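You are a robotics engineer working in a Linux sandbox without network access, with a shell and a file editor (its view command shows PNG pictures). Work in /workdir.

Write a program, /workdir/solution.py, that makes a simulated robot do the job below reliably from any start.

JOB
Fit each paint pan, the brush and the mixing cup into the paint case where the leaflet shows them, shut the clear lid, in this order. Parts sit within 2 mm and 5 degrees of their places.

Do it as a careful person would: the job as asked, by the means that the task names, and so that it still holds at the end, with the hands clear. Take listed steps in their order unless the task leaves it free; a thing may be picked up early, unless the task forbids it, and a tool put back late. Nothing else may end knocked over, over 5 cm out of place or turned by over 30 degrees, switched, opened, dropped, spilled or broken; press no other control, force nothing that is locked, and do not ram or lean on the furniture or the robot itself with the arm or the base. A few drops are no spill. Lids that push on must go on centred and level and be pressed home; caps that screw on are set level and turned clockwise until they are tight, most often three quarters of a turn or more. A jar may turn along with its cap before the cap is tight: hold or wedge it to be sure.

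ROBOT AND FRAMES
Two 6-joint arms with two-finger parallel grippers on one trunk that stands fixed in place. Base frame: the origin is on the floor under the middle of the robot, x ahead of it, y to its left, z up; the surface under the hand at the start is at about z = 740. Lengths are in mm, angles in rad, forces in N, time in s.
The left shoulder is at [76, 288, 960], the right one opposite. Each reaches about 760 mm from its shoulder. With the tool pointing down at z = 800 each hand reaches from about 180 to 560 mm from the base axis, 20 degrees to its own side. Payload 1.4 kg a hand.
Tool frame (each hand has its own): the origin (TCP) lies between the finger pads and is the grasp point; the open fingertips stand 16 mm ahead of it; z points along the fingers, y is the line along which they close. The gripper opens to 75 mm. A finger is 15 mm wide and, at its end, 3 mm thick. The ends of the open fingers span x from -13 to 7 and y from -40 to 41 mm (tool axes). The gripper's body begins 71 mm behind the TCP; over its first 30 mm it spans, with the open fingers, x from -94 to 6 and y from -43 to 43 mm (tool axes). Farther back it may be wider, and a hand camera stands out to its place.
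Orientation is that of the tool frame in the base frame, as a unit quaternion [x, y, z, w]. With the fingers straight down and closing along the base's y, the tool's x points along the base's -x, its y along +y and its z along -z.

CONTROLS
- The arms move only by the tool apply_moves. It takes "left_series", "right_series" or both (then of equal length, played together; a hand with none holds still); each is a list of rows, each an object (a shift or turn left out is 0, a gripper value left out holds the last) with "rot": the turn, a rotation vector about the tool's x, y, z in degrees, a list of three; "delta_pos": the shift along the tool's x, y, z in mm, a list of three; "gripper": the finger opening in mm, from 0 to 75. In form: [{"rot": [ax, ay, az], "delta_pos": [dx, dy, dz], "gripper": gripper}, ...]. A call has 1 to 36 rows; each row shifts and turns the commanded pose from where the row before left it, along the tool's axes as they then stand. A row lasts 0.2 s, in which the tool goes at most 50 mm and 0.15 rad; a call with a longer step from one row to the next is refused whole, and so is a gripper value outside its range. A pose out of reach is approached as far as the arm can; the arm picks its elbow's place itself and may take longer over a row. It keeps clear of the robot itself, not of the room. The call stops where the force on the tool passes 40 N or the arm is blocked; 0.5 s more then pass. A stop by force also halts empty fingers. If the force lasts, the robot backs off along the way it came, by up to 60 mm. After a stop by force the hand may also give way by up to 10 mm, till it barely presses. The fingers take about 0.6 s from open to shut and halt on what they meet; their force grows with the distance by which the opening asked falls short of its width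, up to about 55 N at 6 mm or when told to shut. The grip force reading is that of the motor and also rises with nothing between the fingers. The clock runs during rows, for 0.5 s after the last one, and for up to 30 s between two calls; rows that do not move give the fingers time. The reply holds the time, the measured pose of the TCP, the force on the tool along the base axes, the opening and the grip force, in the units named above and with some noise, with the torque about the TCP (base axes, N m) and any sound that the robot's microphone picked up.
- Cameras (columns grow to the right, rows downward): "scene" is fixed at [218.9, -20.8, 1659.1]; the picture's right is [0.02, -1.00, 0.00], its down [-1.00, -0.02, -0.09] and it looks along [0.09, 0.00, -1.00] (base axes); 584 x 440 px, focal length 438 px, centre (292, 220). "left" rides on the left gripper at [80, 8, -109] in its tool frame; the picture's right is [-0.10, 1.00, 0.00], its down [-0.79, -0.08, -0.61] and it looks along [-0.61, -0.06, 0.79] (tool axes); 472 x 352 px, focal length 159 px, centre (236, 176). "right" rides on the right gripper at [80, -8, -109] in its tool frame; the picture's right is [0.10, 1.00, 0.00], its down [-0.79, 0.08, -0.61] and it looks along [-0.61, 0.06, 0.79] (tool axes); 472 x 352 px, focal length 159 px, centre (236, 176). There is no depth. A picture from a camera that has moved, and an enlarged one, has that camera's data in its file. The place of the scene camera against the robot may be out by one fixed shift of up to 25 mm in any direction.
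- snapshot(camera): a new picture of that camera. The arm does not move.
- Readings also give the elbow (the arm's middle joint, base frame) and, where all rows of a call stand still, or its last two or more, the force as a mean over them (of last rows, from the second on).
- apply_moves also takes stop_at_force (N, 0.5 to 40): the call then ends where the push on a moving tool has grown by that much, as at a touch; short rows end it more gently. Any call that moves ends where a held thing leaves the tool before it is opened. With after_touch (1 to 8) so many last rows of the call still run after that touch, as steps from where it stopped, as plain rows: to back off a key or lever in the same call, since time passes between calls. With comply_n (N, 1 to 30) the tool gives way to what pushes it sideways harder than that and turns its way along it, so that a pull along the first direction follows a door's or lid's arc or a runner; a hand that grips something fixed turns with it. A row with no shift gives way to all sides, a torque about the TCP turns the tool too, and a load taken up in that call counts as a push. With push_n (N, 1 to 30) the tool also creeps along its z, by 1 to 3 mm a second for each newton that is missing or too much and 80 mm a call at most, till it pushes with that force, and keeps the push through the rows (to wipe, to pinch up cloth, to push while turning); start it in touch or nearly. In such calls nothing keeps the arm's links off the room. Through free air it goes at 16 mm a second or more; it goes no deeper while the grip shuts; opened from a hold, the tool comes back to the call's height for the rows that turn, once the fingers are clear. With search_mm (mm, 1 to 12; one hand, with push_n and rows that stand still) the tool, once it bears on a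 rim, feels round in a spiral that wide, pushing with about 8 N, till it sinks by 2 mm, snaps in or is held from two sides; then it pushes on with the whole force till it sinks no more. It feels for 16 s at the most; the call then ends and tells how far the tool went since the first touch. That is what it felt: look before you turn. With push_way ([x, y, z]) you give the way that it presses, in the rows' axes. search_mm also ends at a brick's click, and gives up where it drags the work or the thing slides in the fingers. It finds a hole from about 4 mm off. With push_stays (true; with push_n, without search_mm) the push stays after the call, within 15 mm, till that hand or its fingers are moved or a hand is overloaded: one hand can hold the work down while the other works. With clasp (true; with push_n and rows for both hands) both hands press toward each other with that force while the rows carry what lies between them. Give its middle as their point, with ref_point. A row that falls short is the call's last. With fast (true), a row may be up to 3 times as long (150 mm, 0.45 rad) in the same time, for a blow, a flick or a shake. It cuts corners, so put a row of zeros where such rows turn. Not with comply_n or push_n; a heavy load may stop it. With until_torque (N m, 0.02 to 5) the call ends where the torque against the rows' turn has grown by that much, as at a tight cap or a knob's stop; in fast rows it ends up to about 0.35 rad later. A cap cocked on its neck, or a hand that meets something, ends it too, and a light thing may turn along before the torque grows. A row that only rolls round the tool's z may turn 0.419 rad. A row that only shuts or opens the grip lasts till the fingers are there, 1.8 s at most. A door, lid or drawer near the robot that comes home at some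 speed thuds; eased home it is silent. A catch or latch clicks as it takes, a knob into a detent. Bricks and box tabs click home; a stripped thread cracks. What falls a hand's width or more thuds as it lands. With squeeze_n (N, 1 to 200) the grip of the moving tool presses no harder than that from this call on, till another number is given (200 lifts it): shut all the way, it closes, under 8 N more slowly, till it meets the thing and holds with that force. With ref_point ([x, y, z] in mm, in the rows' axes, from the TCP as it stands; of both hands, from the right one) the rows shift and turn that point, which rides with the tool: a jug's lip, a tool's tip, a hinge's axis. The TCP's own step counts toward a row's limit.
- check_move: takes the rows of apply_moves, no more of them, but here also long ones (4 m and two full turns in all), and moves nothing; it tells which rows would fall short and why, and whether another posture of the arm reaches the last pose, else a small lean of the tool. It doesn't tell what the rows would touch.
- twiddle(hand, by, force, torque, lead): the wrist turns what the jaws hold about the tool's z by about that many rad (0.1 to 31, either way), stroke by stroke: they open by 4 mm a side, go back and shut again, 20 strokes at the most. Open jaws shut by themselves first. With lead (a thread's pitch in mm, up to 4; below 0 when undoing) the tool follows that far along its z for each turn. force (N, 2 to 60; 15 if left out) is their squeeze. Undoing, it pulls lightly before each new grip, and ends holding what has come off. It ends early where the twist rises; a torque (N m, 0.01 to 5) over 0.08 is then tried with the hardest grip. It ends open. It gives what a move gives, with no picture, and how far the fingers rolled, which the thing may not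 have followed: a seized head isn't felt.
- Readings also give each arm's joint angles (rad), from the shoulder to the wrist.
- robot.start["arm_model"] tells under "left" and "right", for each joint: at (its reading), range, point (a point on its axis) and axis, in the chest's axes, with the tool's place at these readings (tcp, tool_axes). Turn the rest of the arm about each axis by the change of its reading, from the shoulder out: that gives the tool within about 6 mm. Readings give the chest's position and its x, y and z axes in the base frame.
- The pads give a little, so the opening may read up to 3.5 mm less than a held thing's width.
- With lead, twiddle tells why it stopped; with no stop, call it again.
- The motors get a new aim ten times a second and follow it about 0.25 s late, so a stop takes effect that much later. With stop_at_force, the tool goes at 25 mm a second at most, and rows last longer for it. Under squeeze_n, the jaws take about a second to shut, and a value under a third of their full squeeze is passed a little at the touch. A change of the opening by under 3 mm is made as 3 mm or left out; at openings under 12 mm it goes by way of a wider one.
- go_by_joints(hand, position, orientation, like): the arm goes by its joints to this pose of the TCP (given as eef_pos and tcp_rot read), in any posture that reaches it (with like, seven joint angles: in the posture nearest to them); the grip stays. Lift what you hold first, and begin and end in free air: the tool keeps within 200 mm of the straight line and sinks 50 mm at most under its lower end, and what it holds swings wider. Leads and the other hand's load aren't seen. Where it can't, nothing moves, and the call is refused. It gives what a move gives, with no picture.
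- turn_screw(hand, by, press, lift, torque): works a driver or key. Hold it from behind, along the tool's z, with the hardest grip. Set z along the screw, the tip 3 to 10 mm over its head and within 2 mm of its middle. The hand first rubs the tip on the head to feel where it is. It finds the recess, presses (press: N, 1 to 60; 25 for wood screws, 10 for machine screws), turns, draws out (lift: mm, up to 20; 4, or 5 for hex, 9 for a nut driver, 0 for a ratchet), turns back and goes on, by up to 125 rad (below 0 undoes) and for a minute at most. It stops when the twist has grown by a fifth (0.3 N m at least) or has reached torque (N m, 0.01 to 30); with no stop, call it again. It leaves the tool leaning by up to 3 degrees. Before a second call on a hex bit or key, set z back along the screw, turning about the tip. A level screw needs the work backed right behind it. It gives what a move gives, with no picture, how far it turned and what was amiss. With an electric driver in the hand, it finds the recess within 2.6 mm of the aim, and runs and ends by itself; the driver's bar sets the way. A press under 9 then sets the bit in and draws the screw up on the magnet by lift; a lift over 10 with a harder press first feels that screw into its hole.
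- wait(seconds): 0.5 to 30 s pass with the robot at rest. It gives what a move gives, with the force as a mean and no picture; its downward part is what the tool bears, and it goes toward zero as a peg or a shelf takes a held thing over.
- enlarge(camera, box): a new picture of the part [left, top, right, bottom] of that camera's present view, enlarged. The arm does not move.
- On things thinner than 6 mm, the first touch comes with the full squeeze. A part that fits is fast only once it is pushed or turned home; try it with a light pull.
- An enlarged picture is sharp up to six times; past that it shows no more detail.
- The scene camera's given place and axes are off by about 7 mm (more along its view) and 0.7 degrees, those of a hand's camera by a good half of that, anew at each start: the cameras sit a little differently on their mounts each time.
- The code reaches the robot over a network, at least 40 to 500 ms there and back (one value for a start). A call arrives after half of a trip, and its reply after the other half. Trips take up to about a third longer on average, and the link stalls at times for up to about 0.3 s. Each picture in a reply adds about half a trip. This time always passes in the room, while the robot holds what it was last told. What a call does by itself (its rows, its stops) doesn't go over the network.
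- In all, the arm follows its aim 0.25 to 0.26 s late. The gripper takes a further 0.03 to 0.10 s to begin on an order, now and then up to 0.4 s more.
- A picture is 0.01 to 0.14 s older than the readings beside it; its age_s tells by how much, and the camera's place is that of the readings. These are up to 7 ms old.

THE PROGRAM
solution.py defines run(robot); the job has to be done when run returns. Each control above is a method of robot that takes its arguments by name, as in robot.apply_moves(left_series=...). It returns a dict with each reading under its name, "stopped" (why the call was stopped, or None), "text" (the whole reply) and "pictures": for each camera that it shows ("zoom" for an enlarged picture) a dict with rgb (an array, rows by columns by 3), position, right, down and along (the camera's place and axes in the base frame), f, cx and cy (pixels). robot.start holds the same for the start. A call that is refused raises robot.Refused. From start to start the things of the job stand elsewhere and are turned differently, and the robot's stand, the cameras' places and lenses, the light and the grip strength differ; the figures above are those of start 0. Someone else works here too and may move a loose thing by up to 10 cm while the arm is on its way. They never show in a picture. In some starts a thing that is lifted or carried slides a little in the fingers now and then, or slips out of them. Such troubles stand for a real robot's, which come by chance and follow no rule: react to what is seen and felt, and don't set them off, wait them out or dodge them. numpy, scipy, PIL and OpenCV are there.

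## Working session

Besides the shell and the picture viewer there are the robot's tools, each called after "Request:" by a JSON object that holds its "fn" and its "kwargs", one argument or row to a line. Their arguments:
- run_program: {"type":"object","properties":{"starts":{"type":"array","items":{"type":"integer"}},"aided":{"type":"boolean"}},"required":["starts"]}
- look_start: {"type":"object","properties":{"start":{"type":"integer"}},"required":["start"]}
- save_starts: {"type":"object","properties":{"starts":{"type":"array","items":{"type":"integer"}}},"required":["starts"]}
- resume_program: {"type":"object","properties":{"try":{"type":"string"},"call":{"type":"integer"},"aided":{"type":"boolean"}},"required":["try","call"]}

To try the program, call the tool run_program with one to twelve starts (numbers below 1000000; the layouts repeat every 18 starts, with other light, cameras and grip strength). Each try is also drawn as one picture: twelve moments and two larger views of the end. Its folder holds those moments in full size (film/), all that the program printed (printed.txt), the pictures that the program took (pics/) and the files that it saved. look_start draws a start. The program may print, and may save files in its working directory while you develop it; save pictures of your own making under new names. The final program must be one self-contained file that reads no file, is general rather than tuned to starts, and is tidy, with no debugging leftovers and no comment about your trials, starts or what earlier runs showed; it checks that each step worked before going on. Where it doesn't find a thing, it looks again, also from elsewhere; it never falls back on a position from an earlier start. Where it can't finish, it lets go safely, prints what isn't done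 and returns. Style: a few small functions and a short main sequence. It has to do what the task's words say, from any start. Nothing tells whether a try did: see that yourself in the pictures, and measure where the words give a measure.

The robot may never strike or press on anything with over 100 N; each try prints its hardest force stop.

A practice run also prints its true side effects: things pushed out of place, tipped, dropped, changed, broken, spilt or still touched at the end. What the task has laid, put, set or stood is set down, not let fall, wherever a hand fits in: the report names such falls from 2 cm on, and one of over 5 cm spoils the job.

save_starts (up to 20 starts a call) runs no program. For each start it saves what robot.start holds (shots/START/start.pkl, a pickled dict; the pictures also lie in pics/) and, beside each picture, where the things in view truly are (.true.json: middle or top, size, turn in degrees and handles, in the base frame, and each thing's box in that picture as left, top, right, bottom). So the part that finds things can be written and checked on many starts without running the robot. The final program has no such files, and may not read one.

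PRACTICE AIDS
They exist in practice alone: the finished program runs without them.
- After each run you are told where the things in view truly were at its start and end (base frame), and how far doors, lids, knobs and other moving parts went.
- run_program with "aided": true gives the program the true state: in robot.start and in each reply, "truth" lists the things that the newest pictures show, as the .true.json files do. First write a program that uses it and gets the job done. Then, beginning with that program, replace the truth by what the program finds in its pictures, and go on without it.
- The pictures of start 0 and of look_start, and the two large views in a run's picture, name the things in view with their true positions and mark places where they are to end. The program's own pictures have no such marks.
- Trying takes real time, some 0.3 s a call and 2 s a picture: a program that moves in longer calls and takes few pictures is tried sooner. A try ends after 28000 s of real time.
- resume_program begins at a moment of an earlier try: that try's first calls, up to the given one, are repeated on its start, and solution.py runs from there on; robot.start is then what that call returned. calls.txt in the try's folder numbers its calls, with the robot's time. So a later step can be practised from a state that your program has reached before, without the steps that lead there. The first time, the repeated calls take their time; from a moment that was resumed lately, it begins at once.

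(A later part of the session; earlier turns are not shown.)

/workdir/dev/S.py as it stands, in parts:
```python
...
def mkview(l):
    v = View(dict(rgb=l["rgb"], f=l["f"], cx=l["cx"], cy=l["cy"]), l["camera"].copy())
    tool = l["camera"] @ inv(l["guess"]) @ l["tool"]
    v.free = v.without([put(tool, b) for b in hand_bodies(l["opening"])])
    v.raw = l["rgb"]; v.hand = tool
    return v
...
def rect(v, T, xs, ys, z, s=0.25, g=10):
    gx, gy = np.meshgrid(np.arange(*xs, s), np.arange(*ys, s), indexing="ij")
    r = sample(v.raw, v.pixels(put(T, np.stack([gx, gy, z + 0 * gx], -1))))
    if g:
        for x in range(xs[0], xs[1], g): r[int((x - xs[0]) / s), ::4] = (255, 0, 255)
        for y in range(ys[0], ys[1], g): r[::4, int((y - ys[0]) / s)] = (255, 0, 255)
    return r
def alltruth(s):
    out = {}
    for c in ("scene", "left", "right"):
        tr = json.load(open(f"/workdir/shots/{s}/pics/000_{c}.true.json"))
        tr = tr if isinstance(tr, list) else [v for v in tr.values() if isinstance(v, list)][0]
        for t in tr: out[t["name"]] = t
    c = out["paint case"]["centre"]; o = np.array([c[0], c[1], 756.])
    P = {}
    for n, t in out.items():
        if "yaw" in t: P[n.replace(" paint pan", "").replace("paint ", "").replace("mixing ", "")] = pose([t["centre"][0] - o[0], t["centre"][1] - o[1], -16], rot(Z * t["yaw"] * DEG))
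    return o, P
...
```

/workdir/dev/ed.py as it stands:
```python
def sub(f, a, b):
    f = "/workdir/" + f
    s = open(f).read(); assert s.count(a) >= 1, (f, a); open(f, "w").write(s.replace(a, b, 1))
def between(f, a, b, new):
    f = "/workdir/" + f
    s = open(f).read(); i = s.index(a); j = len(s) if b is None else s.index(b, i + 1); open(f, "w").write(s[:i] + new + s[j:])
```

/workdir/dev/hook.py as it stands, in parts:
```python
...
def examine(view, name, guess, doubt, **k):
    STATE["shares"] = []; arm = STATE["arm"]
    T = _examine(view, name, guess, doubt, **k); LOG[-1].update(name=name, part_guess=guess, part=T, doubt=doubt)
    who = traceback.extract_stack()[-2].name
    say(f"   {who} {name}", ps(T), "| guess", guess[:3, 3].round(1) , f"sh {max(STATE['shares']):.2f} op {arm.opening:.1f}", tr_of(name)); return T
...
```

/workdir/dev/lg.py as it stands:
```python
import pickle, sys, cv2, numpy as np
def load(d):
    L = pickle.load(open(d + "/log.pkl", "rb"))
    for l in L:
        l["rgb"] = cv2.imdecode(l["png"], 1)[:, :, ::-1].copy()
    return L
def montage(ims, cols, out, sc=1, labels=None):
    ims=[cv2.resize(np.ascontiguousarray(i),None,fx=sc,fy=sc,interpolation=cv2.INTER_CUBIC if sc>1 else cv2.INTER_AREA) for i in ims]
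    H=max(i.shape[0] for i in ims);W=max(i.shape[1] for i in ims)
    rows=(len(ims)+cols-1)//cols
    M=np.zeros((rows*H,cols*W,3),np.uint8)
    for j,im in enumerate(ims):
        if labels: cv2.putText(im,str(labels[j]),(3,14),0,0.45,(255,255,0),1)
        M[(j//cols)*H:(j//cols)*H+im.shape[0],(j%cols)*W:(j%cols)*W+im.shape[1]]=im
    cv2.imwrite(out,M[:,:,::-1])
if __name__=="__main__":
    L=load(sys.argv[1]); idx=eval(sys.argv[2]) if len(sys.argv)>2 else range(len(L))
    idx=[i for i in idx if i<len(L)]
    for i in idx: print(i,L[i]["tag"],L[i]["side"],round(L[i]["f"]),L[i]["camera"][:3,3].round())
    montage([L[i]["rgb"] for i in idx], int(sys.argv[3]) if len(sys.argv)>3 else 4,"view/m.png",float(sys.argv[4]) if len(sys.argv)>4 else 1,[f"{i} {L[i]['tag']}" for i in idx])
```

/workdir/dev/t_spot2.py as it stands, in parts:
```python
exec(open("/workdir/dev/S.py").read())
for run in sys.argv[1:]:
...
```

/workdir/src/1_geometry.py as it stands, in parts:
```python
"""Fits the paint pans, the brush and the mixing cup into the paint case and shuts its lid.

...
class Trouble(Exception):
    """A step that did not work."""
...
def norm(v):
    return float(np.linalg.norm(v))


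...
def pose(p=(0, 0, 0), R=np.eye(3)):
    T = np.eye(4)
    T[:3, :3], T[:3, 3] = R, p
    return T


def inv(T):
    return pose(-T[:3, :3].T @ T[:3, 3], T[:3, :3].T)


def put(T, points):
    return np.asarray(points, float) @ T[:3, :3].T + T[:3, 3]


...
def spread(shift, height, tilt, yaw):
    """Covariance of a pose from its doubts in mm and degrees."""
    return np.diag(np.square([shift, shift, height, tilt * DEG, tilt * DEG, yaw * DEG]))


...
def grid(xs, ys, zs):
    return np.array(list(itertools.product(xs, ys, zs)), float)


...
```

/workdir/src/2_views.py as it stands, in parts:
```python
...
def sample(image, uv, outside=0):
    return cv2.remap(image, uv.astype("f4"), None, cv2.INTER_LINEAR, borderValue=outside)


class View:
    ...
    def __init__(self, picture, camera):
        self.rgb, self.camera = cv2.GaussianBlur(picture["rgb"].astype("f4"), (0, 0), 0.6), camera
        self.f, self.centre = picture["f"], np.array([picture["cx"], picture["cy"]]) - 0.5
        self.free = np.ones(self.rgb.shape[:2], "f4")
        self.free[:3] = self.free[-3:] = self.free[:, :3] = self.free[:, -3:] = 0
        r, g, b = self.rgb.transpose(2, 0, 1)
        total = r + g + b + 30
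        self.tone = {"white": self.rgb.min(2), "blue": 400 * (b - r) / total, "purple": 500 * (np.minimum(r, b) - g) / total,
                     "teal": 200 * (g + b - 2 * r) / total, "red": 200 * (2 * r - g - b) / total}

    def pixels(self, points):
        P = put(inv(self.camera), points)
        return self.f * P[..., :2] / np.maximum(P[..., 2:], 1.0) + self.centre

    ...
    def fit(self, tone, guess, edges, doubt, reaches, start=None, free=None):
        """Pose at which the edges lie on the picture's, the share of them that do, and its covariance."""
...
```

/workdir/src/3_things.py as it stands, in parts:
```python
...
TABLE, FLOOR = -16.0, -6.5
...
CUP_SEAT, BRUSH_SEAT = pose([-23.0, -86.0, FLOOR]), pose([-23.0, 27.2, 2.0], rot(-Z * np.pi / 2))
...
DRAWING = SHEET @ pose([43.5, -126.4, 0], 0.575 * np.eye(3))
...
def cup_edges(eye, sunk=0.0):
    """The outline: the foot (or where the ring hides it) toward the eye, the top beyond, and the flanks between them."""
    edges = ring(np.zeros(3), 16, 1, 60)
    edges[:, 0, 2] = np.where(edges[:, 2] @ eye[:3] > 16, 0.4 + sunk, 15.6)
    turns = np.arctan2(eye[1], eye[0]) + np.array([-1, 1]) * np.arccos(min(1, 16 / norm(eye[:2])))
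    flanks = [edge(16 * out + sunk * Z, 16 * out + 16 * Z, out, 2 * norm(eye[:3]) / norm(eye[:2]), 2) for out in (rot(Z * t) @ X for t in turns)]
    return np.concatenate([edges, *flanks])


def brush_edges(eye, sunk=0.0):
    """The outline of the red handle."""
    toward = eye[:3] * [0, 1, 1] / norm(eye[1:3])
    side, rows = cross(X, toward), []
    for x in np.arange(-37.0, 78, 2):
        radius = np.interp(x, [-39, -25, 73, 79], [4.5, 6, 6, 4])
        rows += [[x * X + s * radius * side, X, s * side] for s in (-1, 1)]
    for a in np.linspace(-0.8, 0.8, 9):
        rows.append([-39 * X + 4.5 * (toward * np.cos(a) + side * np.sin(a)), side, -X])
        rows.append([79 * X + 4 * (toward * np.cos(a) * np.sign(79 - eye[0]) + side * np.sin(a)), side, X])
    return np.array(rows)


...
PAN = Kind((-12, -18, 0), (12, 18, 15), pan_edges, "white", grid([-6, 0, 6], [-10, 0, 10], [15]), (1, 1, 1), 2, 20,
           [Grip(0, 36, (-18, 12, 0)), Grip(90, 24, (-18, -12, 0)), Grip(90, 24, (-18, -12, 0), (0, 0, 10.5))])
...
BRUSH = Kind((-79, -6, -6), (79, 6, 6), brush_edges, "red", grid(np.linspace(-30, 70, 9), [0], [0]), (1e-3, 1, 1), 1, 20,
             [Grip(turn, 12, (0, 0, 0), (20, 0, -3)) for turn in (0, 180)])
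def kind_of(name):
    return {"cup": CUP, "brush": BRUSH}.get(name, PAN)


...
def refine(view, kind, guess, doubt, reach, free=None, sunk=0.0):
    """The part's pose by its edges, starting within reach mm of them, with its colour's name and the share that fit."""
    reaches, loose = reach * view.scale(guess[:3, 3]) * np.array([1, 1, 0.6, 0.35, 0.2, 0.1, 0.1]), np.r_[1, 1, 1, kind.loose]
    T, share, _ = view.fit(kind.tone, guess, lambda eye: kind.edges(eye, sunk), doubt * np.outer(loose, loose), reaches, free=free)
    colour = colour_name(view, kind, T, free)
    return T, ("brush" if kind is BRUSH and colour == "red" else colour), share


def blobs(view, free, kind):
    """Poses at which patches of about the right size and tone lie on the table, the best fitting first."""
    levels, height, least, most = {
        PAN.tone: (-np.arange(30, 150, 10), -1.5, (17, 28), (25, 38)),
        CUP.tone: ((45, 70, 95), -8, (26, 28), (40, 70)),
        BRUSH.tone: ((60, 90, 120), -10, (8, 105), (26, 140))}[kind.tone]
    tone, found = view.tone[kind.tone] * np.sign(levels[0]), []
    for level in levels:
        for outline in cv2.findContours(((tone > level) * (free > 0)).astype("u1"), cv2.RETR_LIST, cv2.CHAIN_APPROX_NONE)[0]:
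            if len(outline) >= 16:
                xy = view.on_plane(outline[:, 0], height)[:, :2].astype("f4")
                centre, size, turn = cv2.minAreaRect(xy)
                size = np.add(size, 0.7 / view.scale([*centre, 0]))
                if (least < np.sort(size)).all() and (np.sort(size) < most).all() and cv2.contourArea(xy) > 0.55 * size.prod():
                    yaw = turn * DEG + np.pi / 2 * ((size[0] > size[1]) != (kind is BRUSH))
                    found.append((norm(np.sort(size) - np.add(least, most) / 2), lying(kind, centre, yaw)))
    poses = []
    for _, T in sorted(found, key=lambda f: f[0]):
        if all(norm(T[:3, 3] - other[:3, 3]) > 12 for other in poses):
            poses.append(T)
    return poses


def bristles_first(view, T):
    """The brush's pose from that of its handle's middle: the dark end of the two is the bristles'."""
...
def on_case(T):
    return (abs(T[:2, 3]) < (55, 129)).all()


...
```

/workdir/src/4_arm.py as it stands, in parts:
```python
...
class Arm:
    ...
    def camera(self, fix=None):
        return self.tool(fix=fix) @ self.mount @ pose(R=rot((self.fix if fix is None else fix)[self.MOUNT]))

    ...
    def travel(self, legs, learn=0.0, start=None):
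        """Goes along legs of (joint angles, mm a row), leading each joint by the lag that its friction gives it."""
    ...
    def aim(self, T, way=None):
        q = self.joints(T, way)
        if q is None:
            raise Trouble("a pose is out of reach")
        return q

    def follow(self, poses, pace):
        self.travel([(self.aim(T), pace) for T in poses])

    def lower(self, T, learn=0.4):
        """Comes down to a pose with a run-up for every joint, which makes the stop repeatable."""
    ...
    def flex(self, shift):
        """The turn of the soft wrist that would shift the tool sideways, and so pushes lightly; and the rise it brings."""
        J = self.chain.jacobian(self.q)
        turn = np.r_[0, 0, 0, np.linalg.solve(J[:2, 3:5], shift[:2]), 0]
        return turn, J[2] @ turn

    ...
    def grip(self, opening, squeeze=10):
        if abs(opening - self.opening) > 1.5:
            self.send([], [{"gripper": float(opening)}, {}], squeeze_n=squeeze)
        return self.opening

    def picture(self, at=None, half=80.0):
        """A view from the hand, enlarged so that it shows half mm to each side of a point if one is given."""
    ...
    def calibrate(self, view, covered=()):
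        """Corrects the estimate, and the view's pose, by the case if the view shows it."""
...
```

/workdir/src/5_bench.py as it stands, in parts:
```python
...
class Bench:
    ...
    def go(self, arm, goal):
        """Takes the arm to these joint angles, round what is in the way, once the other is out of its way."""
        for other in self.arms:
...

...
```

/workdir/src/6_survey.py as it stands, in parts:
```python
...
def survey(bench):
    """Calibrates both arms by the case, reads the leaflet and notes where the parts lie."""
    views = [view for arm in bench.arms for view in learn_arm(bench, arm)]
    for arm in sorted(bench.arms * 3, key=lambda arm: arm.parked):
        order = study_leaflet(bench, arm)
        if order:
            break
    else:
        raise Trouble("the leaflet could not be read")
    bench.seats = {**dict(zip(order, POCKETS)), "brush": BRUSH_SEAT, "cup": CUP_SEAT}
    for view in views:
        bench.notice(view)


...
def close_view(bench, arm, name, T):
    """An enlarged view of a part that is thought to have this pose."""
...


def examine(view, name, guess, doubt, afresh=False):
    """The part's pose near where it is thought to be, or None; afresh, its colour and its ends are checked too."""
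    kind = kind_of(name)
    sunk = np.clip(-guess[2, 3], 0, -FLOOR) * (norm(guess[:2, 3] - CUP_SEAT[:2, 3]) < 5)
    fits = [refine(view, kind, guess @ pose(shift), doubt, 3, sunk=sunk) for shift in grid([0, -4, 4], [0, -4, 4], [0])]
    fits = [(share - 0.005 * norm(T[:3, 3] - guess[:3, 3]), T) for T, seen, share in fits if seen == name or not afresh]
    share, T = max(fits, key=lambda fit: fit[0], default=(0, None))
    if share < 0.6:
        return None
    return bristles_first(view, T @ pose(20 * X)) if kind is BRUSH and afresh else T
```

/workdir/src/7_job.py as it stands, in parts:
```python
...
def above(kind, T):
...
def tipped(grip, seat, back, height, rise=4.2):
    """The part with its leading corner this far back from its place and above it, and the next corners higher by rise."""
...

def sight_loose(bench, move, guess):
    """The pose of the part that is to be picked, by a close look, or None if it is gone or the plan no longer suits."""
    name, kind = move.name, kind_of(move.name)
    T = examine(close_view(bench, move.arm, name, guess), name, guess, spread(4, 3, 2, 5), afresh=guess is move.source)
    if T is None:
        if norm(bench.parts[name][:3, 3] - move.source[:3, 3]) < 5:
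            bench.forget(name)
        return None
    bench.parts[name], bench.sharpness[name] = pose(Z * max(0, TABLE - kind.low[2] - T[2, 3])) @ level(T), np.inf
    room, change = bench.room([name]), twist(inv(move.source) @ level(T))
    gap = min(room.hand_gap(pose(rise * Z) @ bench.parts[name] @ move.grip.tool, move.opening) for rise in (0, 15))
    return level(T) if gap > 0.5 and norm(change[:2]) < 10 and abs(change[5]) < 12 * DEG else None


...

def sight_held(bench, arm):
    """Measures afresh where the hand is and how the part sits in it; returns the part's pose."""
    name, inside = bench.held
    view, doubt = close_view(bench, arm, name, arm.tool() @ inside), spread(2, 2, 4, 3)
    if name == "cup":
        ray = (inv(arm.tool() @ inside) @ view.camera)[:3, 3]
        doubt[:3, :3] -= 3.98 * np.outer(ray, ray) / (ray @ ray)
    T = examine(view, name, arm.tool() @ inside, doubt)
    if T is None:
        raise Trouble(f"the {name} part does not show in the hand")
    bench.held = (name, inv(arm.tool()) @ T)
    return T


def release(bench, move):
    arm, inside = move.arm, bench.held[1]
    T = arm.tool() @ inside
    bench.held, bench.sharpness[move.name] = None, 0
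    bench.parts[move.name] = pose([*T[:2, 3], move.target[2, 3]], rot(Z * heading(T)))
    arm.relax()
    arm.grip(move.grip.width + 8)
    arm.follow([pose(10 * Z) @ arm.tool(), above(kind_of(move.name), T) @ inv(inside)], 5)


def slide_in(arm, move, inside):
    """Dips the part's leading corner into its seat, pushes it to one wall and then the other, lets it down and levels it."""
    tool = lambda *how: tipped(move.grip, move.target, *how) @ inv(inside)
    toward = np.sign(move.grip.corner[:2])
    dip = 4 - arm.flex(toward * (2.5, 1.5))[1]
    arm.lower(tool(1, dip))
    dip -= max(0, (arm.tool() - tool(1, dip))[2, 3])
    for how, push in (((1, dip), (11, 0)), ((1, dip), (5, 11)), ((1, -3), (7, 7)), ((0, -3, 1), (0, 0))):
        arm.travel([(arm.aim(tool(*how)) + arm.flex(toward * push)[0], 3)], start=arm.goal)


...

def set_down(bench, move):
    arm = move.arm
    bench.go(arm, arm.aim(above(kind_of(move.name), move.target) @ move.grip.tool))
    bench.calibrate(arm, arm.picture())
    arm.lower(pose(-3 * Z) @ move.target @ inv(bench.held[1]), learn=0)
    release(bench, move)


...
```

View /workdir/view/m.png

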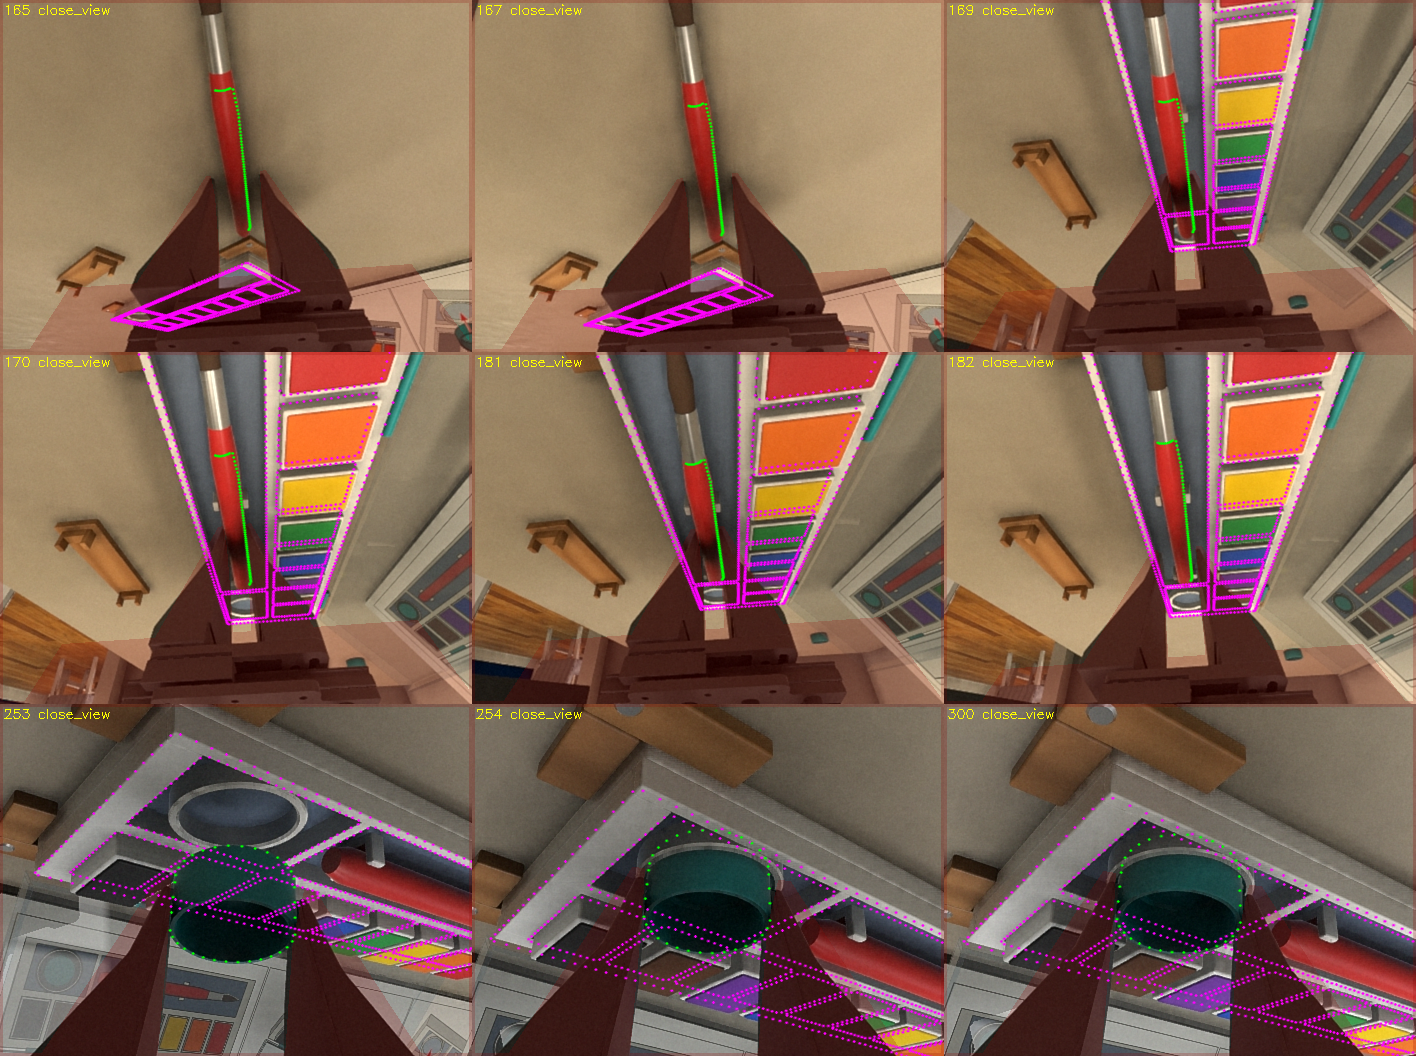

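```bash
cd /workdir; cat > dev/t_range.py <<'E'
exec(open("/workdir/dev/S.py").read())
import collections
def true_pose(l, name, last):
    for t in l["truth"] or []: last[t["name"]] = t
    t = last.get({"cup": "mixing cup", "brush": "paint brush"}.get(name, name + " paint pan")); c = last.get("paint case")
    if t is None or c is None: return None
    return np.array(t["centre"]) - [*c["centre"][:2], 756]
res = collections.defaultdict(list)
for run in sys.argv[2:]:
    last = {}
    for i, l in enumerate(load("runs/" + run)):
        name = l.get("name"); p = true_pose(l, name or "cup", last)
        if name != sys.argv[1] or l["part"] is None or p is None: continue
        k = kind_of(name); mid = np.add(k.low, k.high) / 2
        T0 = l["part"].copy(); T0[:3, 3] += p - put(T0, mid)
        who = [w for w in ("sight_loose", "sight_held", "in_seat") if w in l["tag"]][0] + ("L" if who_low else "") if (who_low := T0[2, 3] < 8) is not None else ""
        v = mkview(l); ray = p - v.camera[:3, 3]; ray /= norm(ray)
        r, g, b = v.rgb.transpose(2, 0, 1)
        for mode in ("norm", "lin", "gamma"):
            if mode == "gamma": r, g, b = (255 * (v.rgb / 255) ** 1.5).transpose(2, 0, 1)
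            if mode != "norm": v.tone["teal"], v.tone["red"] = g + b - 2 * r, 2 * r - g - b
            sunk = np.clip(-T0[2, 3], 0, 6.5) * (norm(T0[:2, 3] - CUP_SEAT[:2, 3]) < 5)
            T, _, sh = refine(v, k, T0, spread(3, 3, 3, 3), 2, sunk=sunk)
            e = put(T, mid) - p
            res[run, who, mode].append([e @ ray, norm(e - (e @ ray) * ray), sh])
for key in sorted({k[:2] for k in res}, key=lambda k: k[::-1]):
    print(key, len(res[key + ("norm",)]), *[f"| {m} {np.mean(res[key + (m,)], 0).round(2)} sd {np.std(res[key + (m,)], 0)[0]:.1f}" for m in ("norm", "lin", "gamma")])
E
R="016_start10 017_start2 017_start4 018_start0 018_start17"; (python dev/t_range.py cup $R > /tmp/a.txt 2>&1 &); python dev/t_range.py brush $R; sleep 3; cat /tmp/a.txt
```

```text
Traceback (most recent call last):
  File "/workdir/dev/t_range.py", line 16, in <module>
    who = [w for w in ("sight_loose", "sight_held", "in_seat") if w in l["tag"]][0] + ("L" if who_low else "") if (who_low := T0[2, 3] < 8) is not None else ""
          ~~~~~~~~~~~~~~~~~~~~~~~~~~~~~~~~~~~~~~~~~~~~~~~~~~~~~~~~~~~~~~~~~~~~~~^^^
IndexError: list index out of rangeTraceback (most recent call last):
  File "/workdir/dev/t_range.py", line 16, in <module>
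    who = [w for w in ("sight_loose", "sight_held", "in_seat") if w in l["tag"]][0] + ("L" if who_low else "") if (who_low := T0[2, 3] < 8) is not None else ""
          ~~~~~~~~~~~~~~~~~~~~~~~~~~~~~~~~~~~~~~~~~~~~~~~~~~~~~~~~~~~~~~~~~~~~~~^^^
IndexError: list index out of range
```

```bash
cd /workdir; sed -i 's/("sight_loose", "sight_held", "in_seat")/("sight_loose", "sight_held", "_seat")/' dev/t_range.py; R="016_start10 017_start2 017_start4 018_start0 018_start17"; (python dev/t_range.py cup $R > /tmp/a.txt 2>&1 &); python dev/t_range.py brush $R; sleep 3; echo; cat /tmp/a.txt
```

```text
('016_start10', '_seatL') 2 | norm [2.42 0.58 0.9 ] sd 0.1 | lin [1.33 0.73 1.  ] sd 0.2 | gamma [1.2  0.79 0.97] sd 0.1
('017_start2', '_seatL') 2 | norm [0.73 0.72 0.92] sd 1.7 | lin [0.04 0.56 1.  ] sd 0.9 | gamma [-0.09  0.51  0.99] sd 0.9
('017_start4', '_seatL') 2 | norm [2.1  0.78 0.98] sd 0.0 | lin [1.27 0.53 0.99] sd 0.4 | gamma [1.22 0.5  0.99] sd 0.3
('018_start0', '_seatL') 2 | norm [1.66 0.71 1.  ] sd 0.1 | lin [1.28 0.71 1.  ] sd 0.2 | gamma [1.11 0.76 0.98] sd 0.3
('018_start17', '_seatL') 42 | norm [2.37 0.67 0.95] sd 1.1 | lin [0.83 0.49 0.97] sd 0.5 | gamma [0.52 0.49 0.96] sd 0.6
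('016_start10', 'sight_held') 1 | norm [2.18 0.77 0.91] sd 0.0 | lin [0.71 0.81 0.95] sd 0.0 | gamma [0.57 0.85 0.89] sd 0.0
('017_start2', 'sight_held') 1 | norm [1.99 1.43 0.82] sd 0.0 | lin [-0.19  1.1   0.88] sd 0.0 | gamma [0.06 1.17 0.88] sd 0.0
('017_start4', 'sight_held') 1 | norm [2.07 0.56 0.87] sd 0.0 | lin [0.53 1.06 0.9 ] sd 0.0 | gamma [0.27 1.14 0.88] sd 0.0
('018_start0', 'sight_held') 1 | norm [2.89 0.24 0.97] sd 0.0 | lin [1.86 0.67 0.9 ] sd 0.0 | gamma [1.43 0.93 0.87] sd 0.0
('018_start17', 'sight_held') 9 | norm [2.21 0.93 0.89] sd 0.3 | lin [0.23 0.77 0.93] sd 0.3 | gamma [-0.28  0.82  0.91] sd 0.3
('016_start10', 'sight_heldL') 1 | norm [2.1  1.01 0.95] sd 0.0 | lin [1.06 1.11 0.93] sd 0.0 | gamma [1.06 1.14 0.89] sd 0.0
('017_start2', 'sight_heldL') 1 | norm [2.9  0.33 0.92] sd 0.0 | lin [1.48 0.53 0.87] sd 0.0 | gamma [1.64 0.5  0.86] sd 0.0
('017_start4', 'sight_heldL') 1 | norm [2.15 0.05 0.87] sd 0.0 | lin [0.61 0.63 0.81] sd 0.0 | gamma [0.62 0.69 0.87] sd 0.0
('018_start0', 'sight_heldL') 1 | norm [2.7  0.18 0.92] sd 0.0 | lin [0.45 0.33 0.83] sd 0.0 | gamma [0.14 0.41 0.76] sd 0.0
('018_start17', 'sight_heldL') 9 | norm [2.94 0.7  0.86] sd 0.5 | lin [0.62 0.4  0.93] sd 0.4 | gamma [0.32 0.4  0.9 ] sd 0.3
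('016_start10', 'sight_looseL') 4 | norm [5.03 2.79 0.79] sd 0.1 | lin [2.87 1.58 0.86] sd 0.2 | gamma [1.73 2.38 0.91] sd 0.1
('017_start2', 'sight_looseL') 5 | norm [2.85 1.94 0.86] sd 0.6 | lin [1.36 1.79 0.9 ] sd 0.2 | gamma [0.86 1.63 0.89] sd 0.3
('017_start4', 'sight_looseL') 5 | norm [0.95 1.45 0.93] sd 0.2 | lin [0.66 1.39 1.  ] sd 0.1 | gamma [0.89 1.4  0.98] sd 0.2
('018_start0', 'sight_looseL') 5 | norm [-0.19  1.64  0.96] sd 1.0 | lin [-0.36  1.49  1.  ] sd 1.2 | gamma [-0.48  1.56  0.93] sd 1.8
('018_start17', 'sight_looseL') 35 | norm [2.93 1.04 0.78] sd 0.5 | lin [1.   0.7  0.91] sd 0.5 | gamma [0.7  0.78 0.89] sd 0.5

('016_start10', '_seatL') 2 | norm [1.06 0.14 0.87] sd 0.5 | lin [0.53 0.17 0.89] sd 0.0 | gamma [-0.    0.15  0.89] sd 0.1
('017_start2', '_seatL') 2 | norm [0.76 1.03 0.88] sd 0.6 | lin [-0.04  1.02  0.85] sd 0.1 | gamma [1.04 0.68 0.81] sd 2.1
('017_start4', '_seatL') 2 | norm [0.24 0.59 0.84] sd 0.4 | lin [-0.05  0.57  0.94] sd 0.1 | gamma [-0.57  0.54  0.97] sd 0.2
('018_start0', '_seatL') 2 | norm [3.36 0.87 0.75] sd 1.8 | lin [-0.    1.04  0.84] sd 1.0 | gamma [0.02 1.   0.8 ] sd 0.5
('018_start17', '_seatL') 5 | norm [0.22 0.41 0.84] sd 1.1 | lin [0.37 0.4  0.87] sd 0.7 | gamma [0.07 0.39 0.86] sd 0.5
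('016_start10', 'sight_held') 4 | norm [0.29 0.85 0.82] sd 1.4 | lin [0.12 0.95 0.86] sd 1.1 | gamma [0.15 0.92 0.83] sd 0.7
('017_start2', 'sight_held') 1 | norm [2.21 0.95 0.89] sd 0.0 | lin [1.84 1.02 0.87] sd 0.0 | gamma [1.4  1.03 0.87] sd 0.0
('017_start4', 'sight_held') 1 | norm [2.22 0.66 0.9 ] sd 0.0 | lin [1.9  0.65 0.83] sd 0.0 | gamma [1.31 0.62 0.79] sd 0.0
('018_start0', 'sight_held') 1 | norm [2.71 0.89 0.87] sd 0.0 | lin [1.83 0.99 0.9 ] sd 0.0 | gamma [1.14 1.1  0.9 ] sd 0.0
('018_start17', 'sight_held') 18 | norm [2.84 0.92 0.87] sd 0.5 | lin [1.7  1.08 0.92] sd 0.5 | gamma [1.18 1.04 0.89] sd 0.4
('016_start10', 'sight_heldL') 3 | norm [-1.75  0.72  0.66] sd 1.6 | lin [-1.75  0.73  0.67] sd 2.0 | gamma [-2.63  0.37  0.54] sd 1.1
('017_start2', 'sight_heldL') 1 | norm [0.65 2.43 0.79] sd 0.0 | lin [-0.01  2.44  0.72] sd 0.0 | gamma [-1.44  2.55  0.84] sd 0.0
('017_start4', 'sight_heldL') 1 | norm [-0.41  1.3   0.73] sd 0.0 | lin [-0.77  1.26  0.71] sd 0.0 | gamma [-1.06  1.16  0.85] sd 0.0
('018_start0', 'sight_heldL') 1 | norm [1.83 1.18 0.79] sd 0.0 | lin [1.4  1.22 0.9 ] sd 0.0 | gamma [0.85 1.23 0.9 ] sd 0.0
('018_start17', 'sight_heldL') 18 | norm [2.3  0.84 0.66] sd 1.7 | lin [2.21 0.75 0.7 ] sd 1.3 | gamma [1.5  0.99 0.63] sd 0.6
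('016_start10', 'sight_looseL') 4 | norm [2.1  1.06 0.95] sd 1.1 | lin [1.06 1.16 0.99] sd 0.9 | gamma [0.56 1.19 0.9 ] sd 0.8
('017_start2', 'sight_looseL') 2 | norm [2.98 2.11 0.3 ] sd 3.4 | lin [-0.19  3.24  0.64] sd 1.2 | gamma [-0.75  3.29  0.64] sd 1.3
('017_start4', 'sight_looseL') 3 | norm [0.3 1.  1. ] sd 0.1 | lin [-0.21  1.01  1.  ] sd 0.0 | gamma [-0.76  1.02  0.98] sd 0.1
('018_start0', 'sight_looseL') 2 | norm [4.27 2.08 0.96] sd 0.6 | lin [4.02 2.11 1.  ] sd 0.6 | gamma [3.66 2.12 1.  ] sd 0.5
('018_start17', 'sight_looseL') 10 | norm [4.52 1.33 0.98] sd 1.4 | lin [3.6  1.38 1.  ] sd 1.1 | gamma [3.03 1.39 0.95] sd 1.0
```

```bash
cd /workdir; python - <<'E'
exec(open("dev/ed.py").read())
sub("src/2_views.py", '''        total = r + g + b + 30
        self.tone = {"white": self.rgb.min(2), "blue": 400 * (b - r) / total, "purple": 500 * (np.minimum(r, b) - g) / total,
                     "teal": 200 * (g + b - 2 * r) / total, "red": 200 * (2 * r - g - b) / total}
''', '''        self.light = (r + g + b + 30) / 200
        self.tone = {"white": self.rgb.min(2), "teal": g + b - 2 * r, "red": 2 * r - g - b,
                     "blue": 2 * (b - r) / self.light, "purple": 2.5 * (np.minimum(r, b) - g) / self.light}
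''')
sub("src/3_things.py", "tone, found = view.tone[kind.tone] * np.sign(levels[0]), []", "tone, found = view.tone[kind.tone] / (-1 if kind is PAN else view.light), []")
sub("src/3_things.py", "0.4 + sunk, 15.6)", "0.7 + sunk, 15.4)")
sub("src/3_things.py", "[4.5, 6, 6, 4])", "[4.5, 5.97, 5.97, 4])")
sub("src/3_things.py", "np.linspace(-0.8, 0.8, 9)", "np.linspace(-0.8, 0.8, 15)")
between("src/6_survey.py", "def examine(", None, '''def examine(view, name, guess, doubt, afresh=False):
    """The part's pose near where it is thought to be, or None; afresh, its colour and its ends are checked too."""
    kind = kind_of(name)
    sunk = np.clip(-guess[2, 3], 0, -FLOOR) * (norm(guess[:2, 3] - CUP_SEAT[:2, 3]) < 5)
    shifts = grid(range(-20, 21, 4) if kind is BRUSH else (-4, 0, 4), (-4, 0, 4), [0])
    fits = [refine(view, kind, guess @ pose(shift), doubt, 3, sunk=sunk) for shift in shifts]
    fits = [(share - 0.08 * norm(T[:3, 3] - guess[:3, 3]) / max(kind.high), T) for T, seen, share in fits if seen == name or not afresh]
    share, T = max(fits, key=lambda fit: fit[0], default=(0, None))
    if share < 0.6:
        return None
    return bristles_first(view, T @ pose(20 * X)) if kind is BRUSH and afresh and not on_case(T) else T
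''')
between("src/7_job.py", "def sight_held(", "def release", '''def sight_held(bench, arm, range_known=False):
    """Measures afresh where the hand is and how the part sits in it; returns the part's pose."""
    name, inside = bench.held
    view, doubt = close_view(bench, arm, name, arm.tool() @ inside), spread(2, 2, 4, 3)
    if range_known:
        ray = (inv(arm.tool() @ inside) @ view.camera)[:3, 3]
        doubt[:3, :3] -= 3.98 * np.outer(ray, ray) / (ray @ ray)
    T = examine(view, name, arm.tool() @ inside, doubt)
    if T is None:
        raise Trouble(f"the {name} part does not show in the hand")
    bench.held = (name, inv(arm.tool()) @ T)
    return T


''')
between("src/7_job.py", "def slide_in(", "def set_down", '''def slide_in(arm, move, inside, dip, vigour):
    """Dips the part's leading corner into its seat, pushes it to one wall and then the other, lets it down and levels it."""
    tool = lambda *how: tipped(move.grip, move.target, *how) @ inv(inside)
    toward = np.sign(move.grip.corner[:2])
    dip -= arm.flex(toward * (2.5, 0))[1]
    arm.lower(tool(1, dip))
    dip -= max(0, (arm.tool() - tool(1, dip))[2, 3])
    deeper = dip - max(0, arm.flex(toward * (0, 1.5))[1])
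    for how, push in (((1, dip), (11, 0)), ((1, deeper), (8, 12)), ((1, -3), (8, 8)), ((0, -3, 1), (2, 2))):
        arm.travel([(arm.aim(tool(*how)) + arm.flex(vigour * toward * push)[0], 3)], start=arm.goal)


def settled(name, miss):
    """Whether a held part that is this far off its seat is down in it; the deeper it is, the surer the walls hold it."""
    return miss[2] < 5.2 and norm(miss[:2]) < (1.2 if name == "brush" else min(4.5, 12.2 - 2 * miss[2]))


def insert(bench, move):
    """Lets go of the part once it is seen to be in its seat; dips deeper where it slid past, and pushes harder where it stuck."""
    arm, seat, dip, vigour = move.arm, move.target, 4.0, 1.0
    for _ in range(6):
        bench.go(arm, arm.aim(above(kind_of(move.name), tipped(move.grip, seat, 1, 0)) @ inv(bench.held[1])))
        bench.calibrate(arm, arm.picture())
        sight_held(bench, arm)
        slide_in(arm, move, bench.held[1], dip, vigour)
        miss = sight_held(bench, arm, range_known=True)[:3, 3] - seat[:3, 3]
        if settled(move.name, miss):
            return release(bench, move)
        if max(miss * np.sign(move.grip.corner)) > 2:
            dip = max(2.5, dip - 0.8)
        else:
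            dip, vigour = 4.0, min(1.6, vigour + 0.3)
        arm.follow([pose(20 * Z) @ arm.tool()], 5)
    raise Trouble(f"the {move.name} part would not go in")


''')
E
cat > dev/t_exam.py <<'E'
exec(open("/workdir/dev/S.py").read())
import collections
def true_pose(l, name, last):
    for t in l["truth"] or []: last[t["name"]] = t
    t = last.get({"cup": "mixing cup", "brush": "paint brush"}.get(name, name + " paint pan")); c = last.get("paint case")
    if t is None or c is None: return None
    return np.array(t["centre"]) - [*c["centre"][:2], 756]
res = collections.defaultdict(list)
for run in sys.argv[2:]:
    last = {}
    for i, l in enumerate(load("runs/" + run)):
        name = l.get("name"); p = true_pose(l, name or "cup", last)
        if name not in sys.argv[1].split(",") or p is None: continue
        k = kind_of(name); mid = np.add(k.low, k.high) / 2
        who = [w for w in ("sight_loose", "sight_held", "_seat") if w in l["tag"]][0]
        v = mkview(l); doubt = spread(2, 2, 4, 3) if who == "sight_held" else l["doubt"]
        T = examine(v, name, l["part_guess"], doubt)
        e = None if T is None else put(T, mid) - p
        old = None if l["part"] is None else put(l["part"], mid) - p
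        who += "L" * int(who == "sight_held" and l["part_guess"][2, 3] < 8)
        if e is None or norm(e) > (5 if "loose" in who else 2.6): print(run, i + 1, who, name, "new", None if e is None else e.round(1), "old", None if old is None else old.round(1))
        if e is not None and old is not None: res[who].append([norm(e), norm(old)])
for w, r in res.items(): print(w, len(r), np.median(r, 0), np.percentile(r, 90, axis=0))
E
R="016_start10 017_start2 017_start4 018_start0 018_start17"; (python dev/t_exam.py cup $R > /tmp/a.txt 2>&1 &); python dev/t_exam.py brush $R; sleep 3; echo; cat /tmp/a.txt
python - <<'E'
exec(open("/workdir/dev/S.py").read())
ims=[]
for r in ("017_start2","017_start4","018_start0","018_start17"):
    L = load("runs/"+r)
    i = max(i for i,l in enumerate(L) if "study_leaflet" in l["tag"] and l["f"]>200)
    v = mkview(L[i]); F = L[i+1]["leaflet"]
    ys = np.arange(-70, 125, 0.1)
    pts = put(F @ DRAWING, grid(np.linspace(-25,-21,5), ys, [0]))
    red = sample(v.tone["red"], v.pixels(pts).reshape(5,-1,2)).mean(0); w = sample(v.tone["white"], v.pixels(pts).reshape(5,-1,2)).mean(0)
    on = ys[red > 0.5*(np.percentile(red,80)+np.percentile(red,10))]
    print(r, "handle", on.min().round(1), on.max().round(1), "-> seat y", ((on.min()+on.max())/2+20).round(2))
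    ims.append(rect(v, F @ DRAWING, (-50, 50), (-125, 125), 0, 0.2, 10))
montage(ims[:2],1,"view/m.png")
E
```

```text
017_start2 97 sight_loose brush new [-14.9  37.5  -0. ] old [0.  0.6 0.1]
017_start2 103 sight_heldL brush new [-0.5 -1.2 -2.5] old [-0.4 -1.5 -3.7]
018_start17 169 sight_held brush new [ 0.4 -3.1 -4. ] old [  0.1 -12.9  -5.7]
018_start17 170 sight_heldL brush new [-0.1 -5.1 -3.4] old [ -0.4 -12.9  -5.7]
018_start17 180 sight_held brush new [-1.7  0.3 -2.1] old [-2.  -2.3 -4.9]
018_start17 190 sight_held brush new [ 0.  -2.1 -2. ] old [-0.1 -3.1 -3.2]
018_start17 191 sight_heldL brush new [-0.1 -2.4 -2.4] old [-0.2 -3.8 -3.7]
018_start17 199 sight_held brush new [-0.7 -2.  -3.3] old [-0.8 -3.1 -4.6]
018_start17 200 sight_heldL brush new [-0.4 -2.7 -2.5] old [-0.5 -4.1 -4. ]
018_start17 336 _seat brush new [ 0.   4.6 -1.6] old [-0.1  2.8 -0.9]
018_start17 338 _seat brush new [ 0.1  4.5 -2.1] old [-0.1  2.4 -1.1]
018_start17 349 sight_held brush new [-0.5 -4.4 -3.3] old [-0.5 -4.2 -3.1]
018_start17 350 sight_heldL brush new [ 0.  -3.8 -1.7] old [-0.1 -5.2 -3.3]
018_start17 360 sight_loose brush new [ -0.1 -43.7  -3.2] old [-0.3 -4.1 -4.1]
018_start17 370 sight_loose brush new [ -0.2 -45.5  -3.2] old [-0.5 -7.1 -5.4]
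018_start17 385 sight_heldL brush new [-0.1 -2.9 -2.6] old [-0.2 -4.4 -4.3]
018_start17 395 sight_loose brush new [ -0.1 -41.9  -3. ] old [ -0.2 -42.2  -3.6]
018_start17 396 sight_loose brush new [ -0.5 -46.7  -3.5] old [ -0.6 -47.5  -4.8]
018_start17 397 sight_loose brush new [ -0.3 -45.2  -3.1] old [ -0.7 -46.3  -5.1]
018_start17 400 sight_loose brush new [ -1.1 -41.   -1.7] old [-1.1 -1.2 -3.2]
sight_loose 54 [2.12 3.95] [40.86 42.11]
sight_held 13 [2.12 4.08] [4.83 5.75]
sight_heldL 13 [2.48 5.37] [4.09 6.18]
_seat 50 [0.89 1.59] [1.91 2.92]

016_start10 121 sight_heldL cup new [ 1.2  2.3 -0.2] old [ 2.1  4.3 -1.1]
016_start10 124 sight_heldL cup new None old [ 1.1  2.5 -0.5]
016_start10 127 sight_heldL cup new None old None
016_start10 134 sight_heldL cup new None old [ 0.2 -0.2 -0.7]
017_start2 106 sight_loose cup new [-3.9 -1.5 -2.8] old [-3.5 -1.2 -3.9]
017_start2 110 sight_heldL cup new [-4.4  0.9  1.9] old [-1.9  1.1 -1.4]
017_start4 99 sight_heldL cup new [-3.7 -0.7  2.7] old [-1.9 -0.7  0.3]
018_start17 247 sight_loose cup new [ 6.5 -0.7 -0.7] old [ 8.6 -0.4 -1.5]
018_start17 253 sight_held cup new [ 2.5  1.2 -0.1] old [ 3.6  2.  -0.8]
018_start17 257 sight_heldL cup new [ 0.8  1.8 -1.7] old [ 3.2  3.5 -3.8]
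018_start17 259 sight_held cup new [2.4 1.8 0. ] old [ 2.1  1.6 -0.1]
018_start17 260 sight_heldL cup new [ 2.1  1.5 -1.8] old [ 3.9  2.6 -2.9]
018_start17 262 sight_held cup new [2.8 1.4 0.7] old [3.2 1.6 0.4]
018_start17 269 sight_heldL cup new [ 1.4  2.3 -1. ] old [ 2.9  3.4 -1.9]
018_start17 280 sight_heldL cup new [-2.9 -1.2  0.3] old [-1.5 -0.1 -1. ]
018_start17 286 sight_heldL cup new [ 2.1  1.6 -2.2] old [ 3.1  2.3 -2.9]
018_start17 288 sight_held cup new [ 2.5  1.2 -0.2] old [ 3.1  1.7 -0.6]
018_start17 289 sight_heldL cup new [ 2.2  0.8 -2.5] old [-1.4 -0.1 -0.9]
018_start17 299 sight_held cup new [1.9 2.  0.7] old [ 3.2  2.8 -0.1]
018_start17 315 sight_heldL cup new [-3.1 -1.2  0.8] old [ 0.6  0.6 -1.4]
sight_loose 21 [3.17 4.36] [4.98 5.43]
sight_held 25 [1.69 2.91] [2.82 4.13]
sight_heldL 22 [2.33 3.33] [3.44 5.37]
_seat 13 [1.04 0.8 ] [2.05 2.03]
017_start2 handle -51.0 66.6 -> seat y 27.8
017_start4 handle -50.5 66.7 -> seat y 28.1
018_start0 handle -50.6 66.7 -> seat y 28.05
018_start17 handle -50.6 66.6 -> seat y 28.0
```

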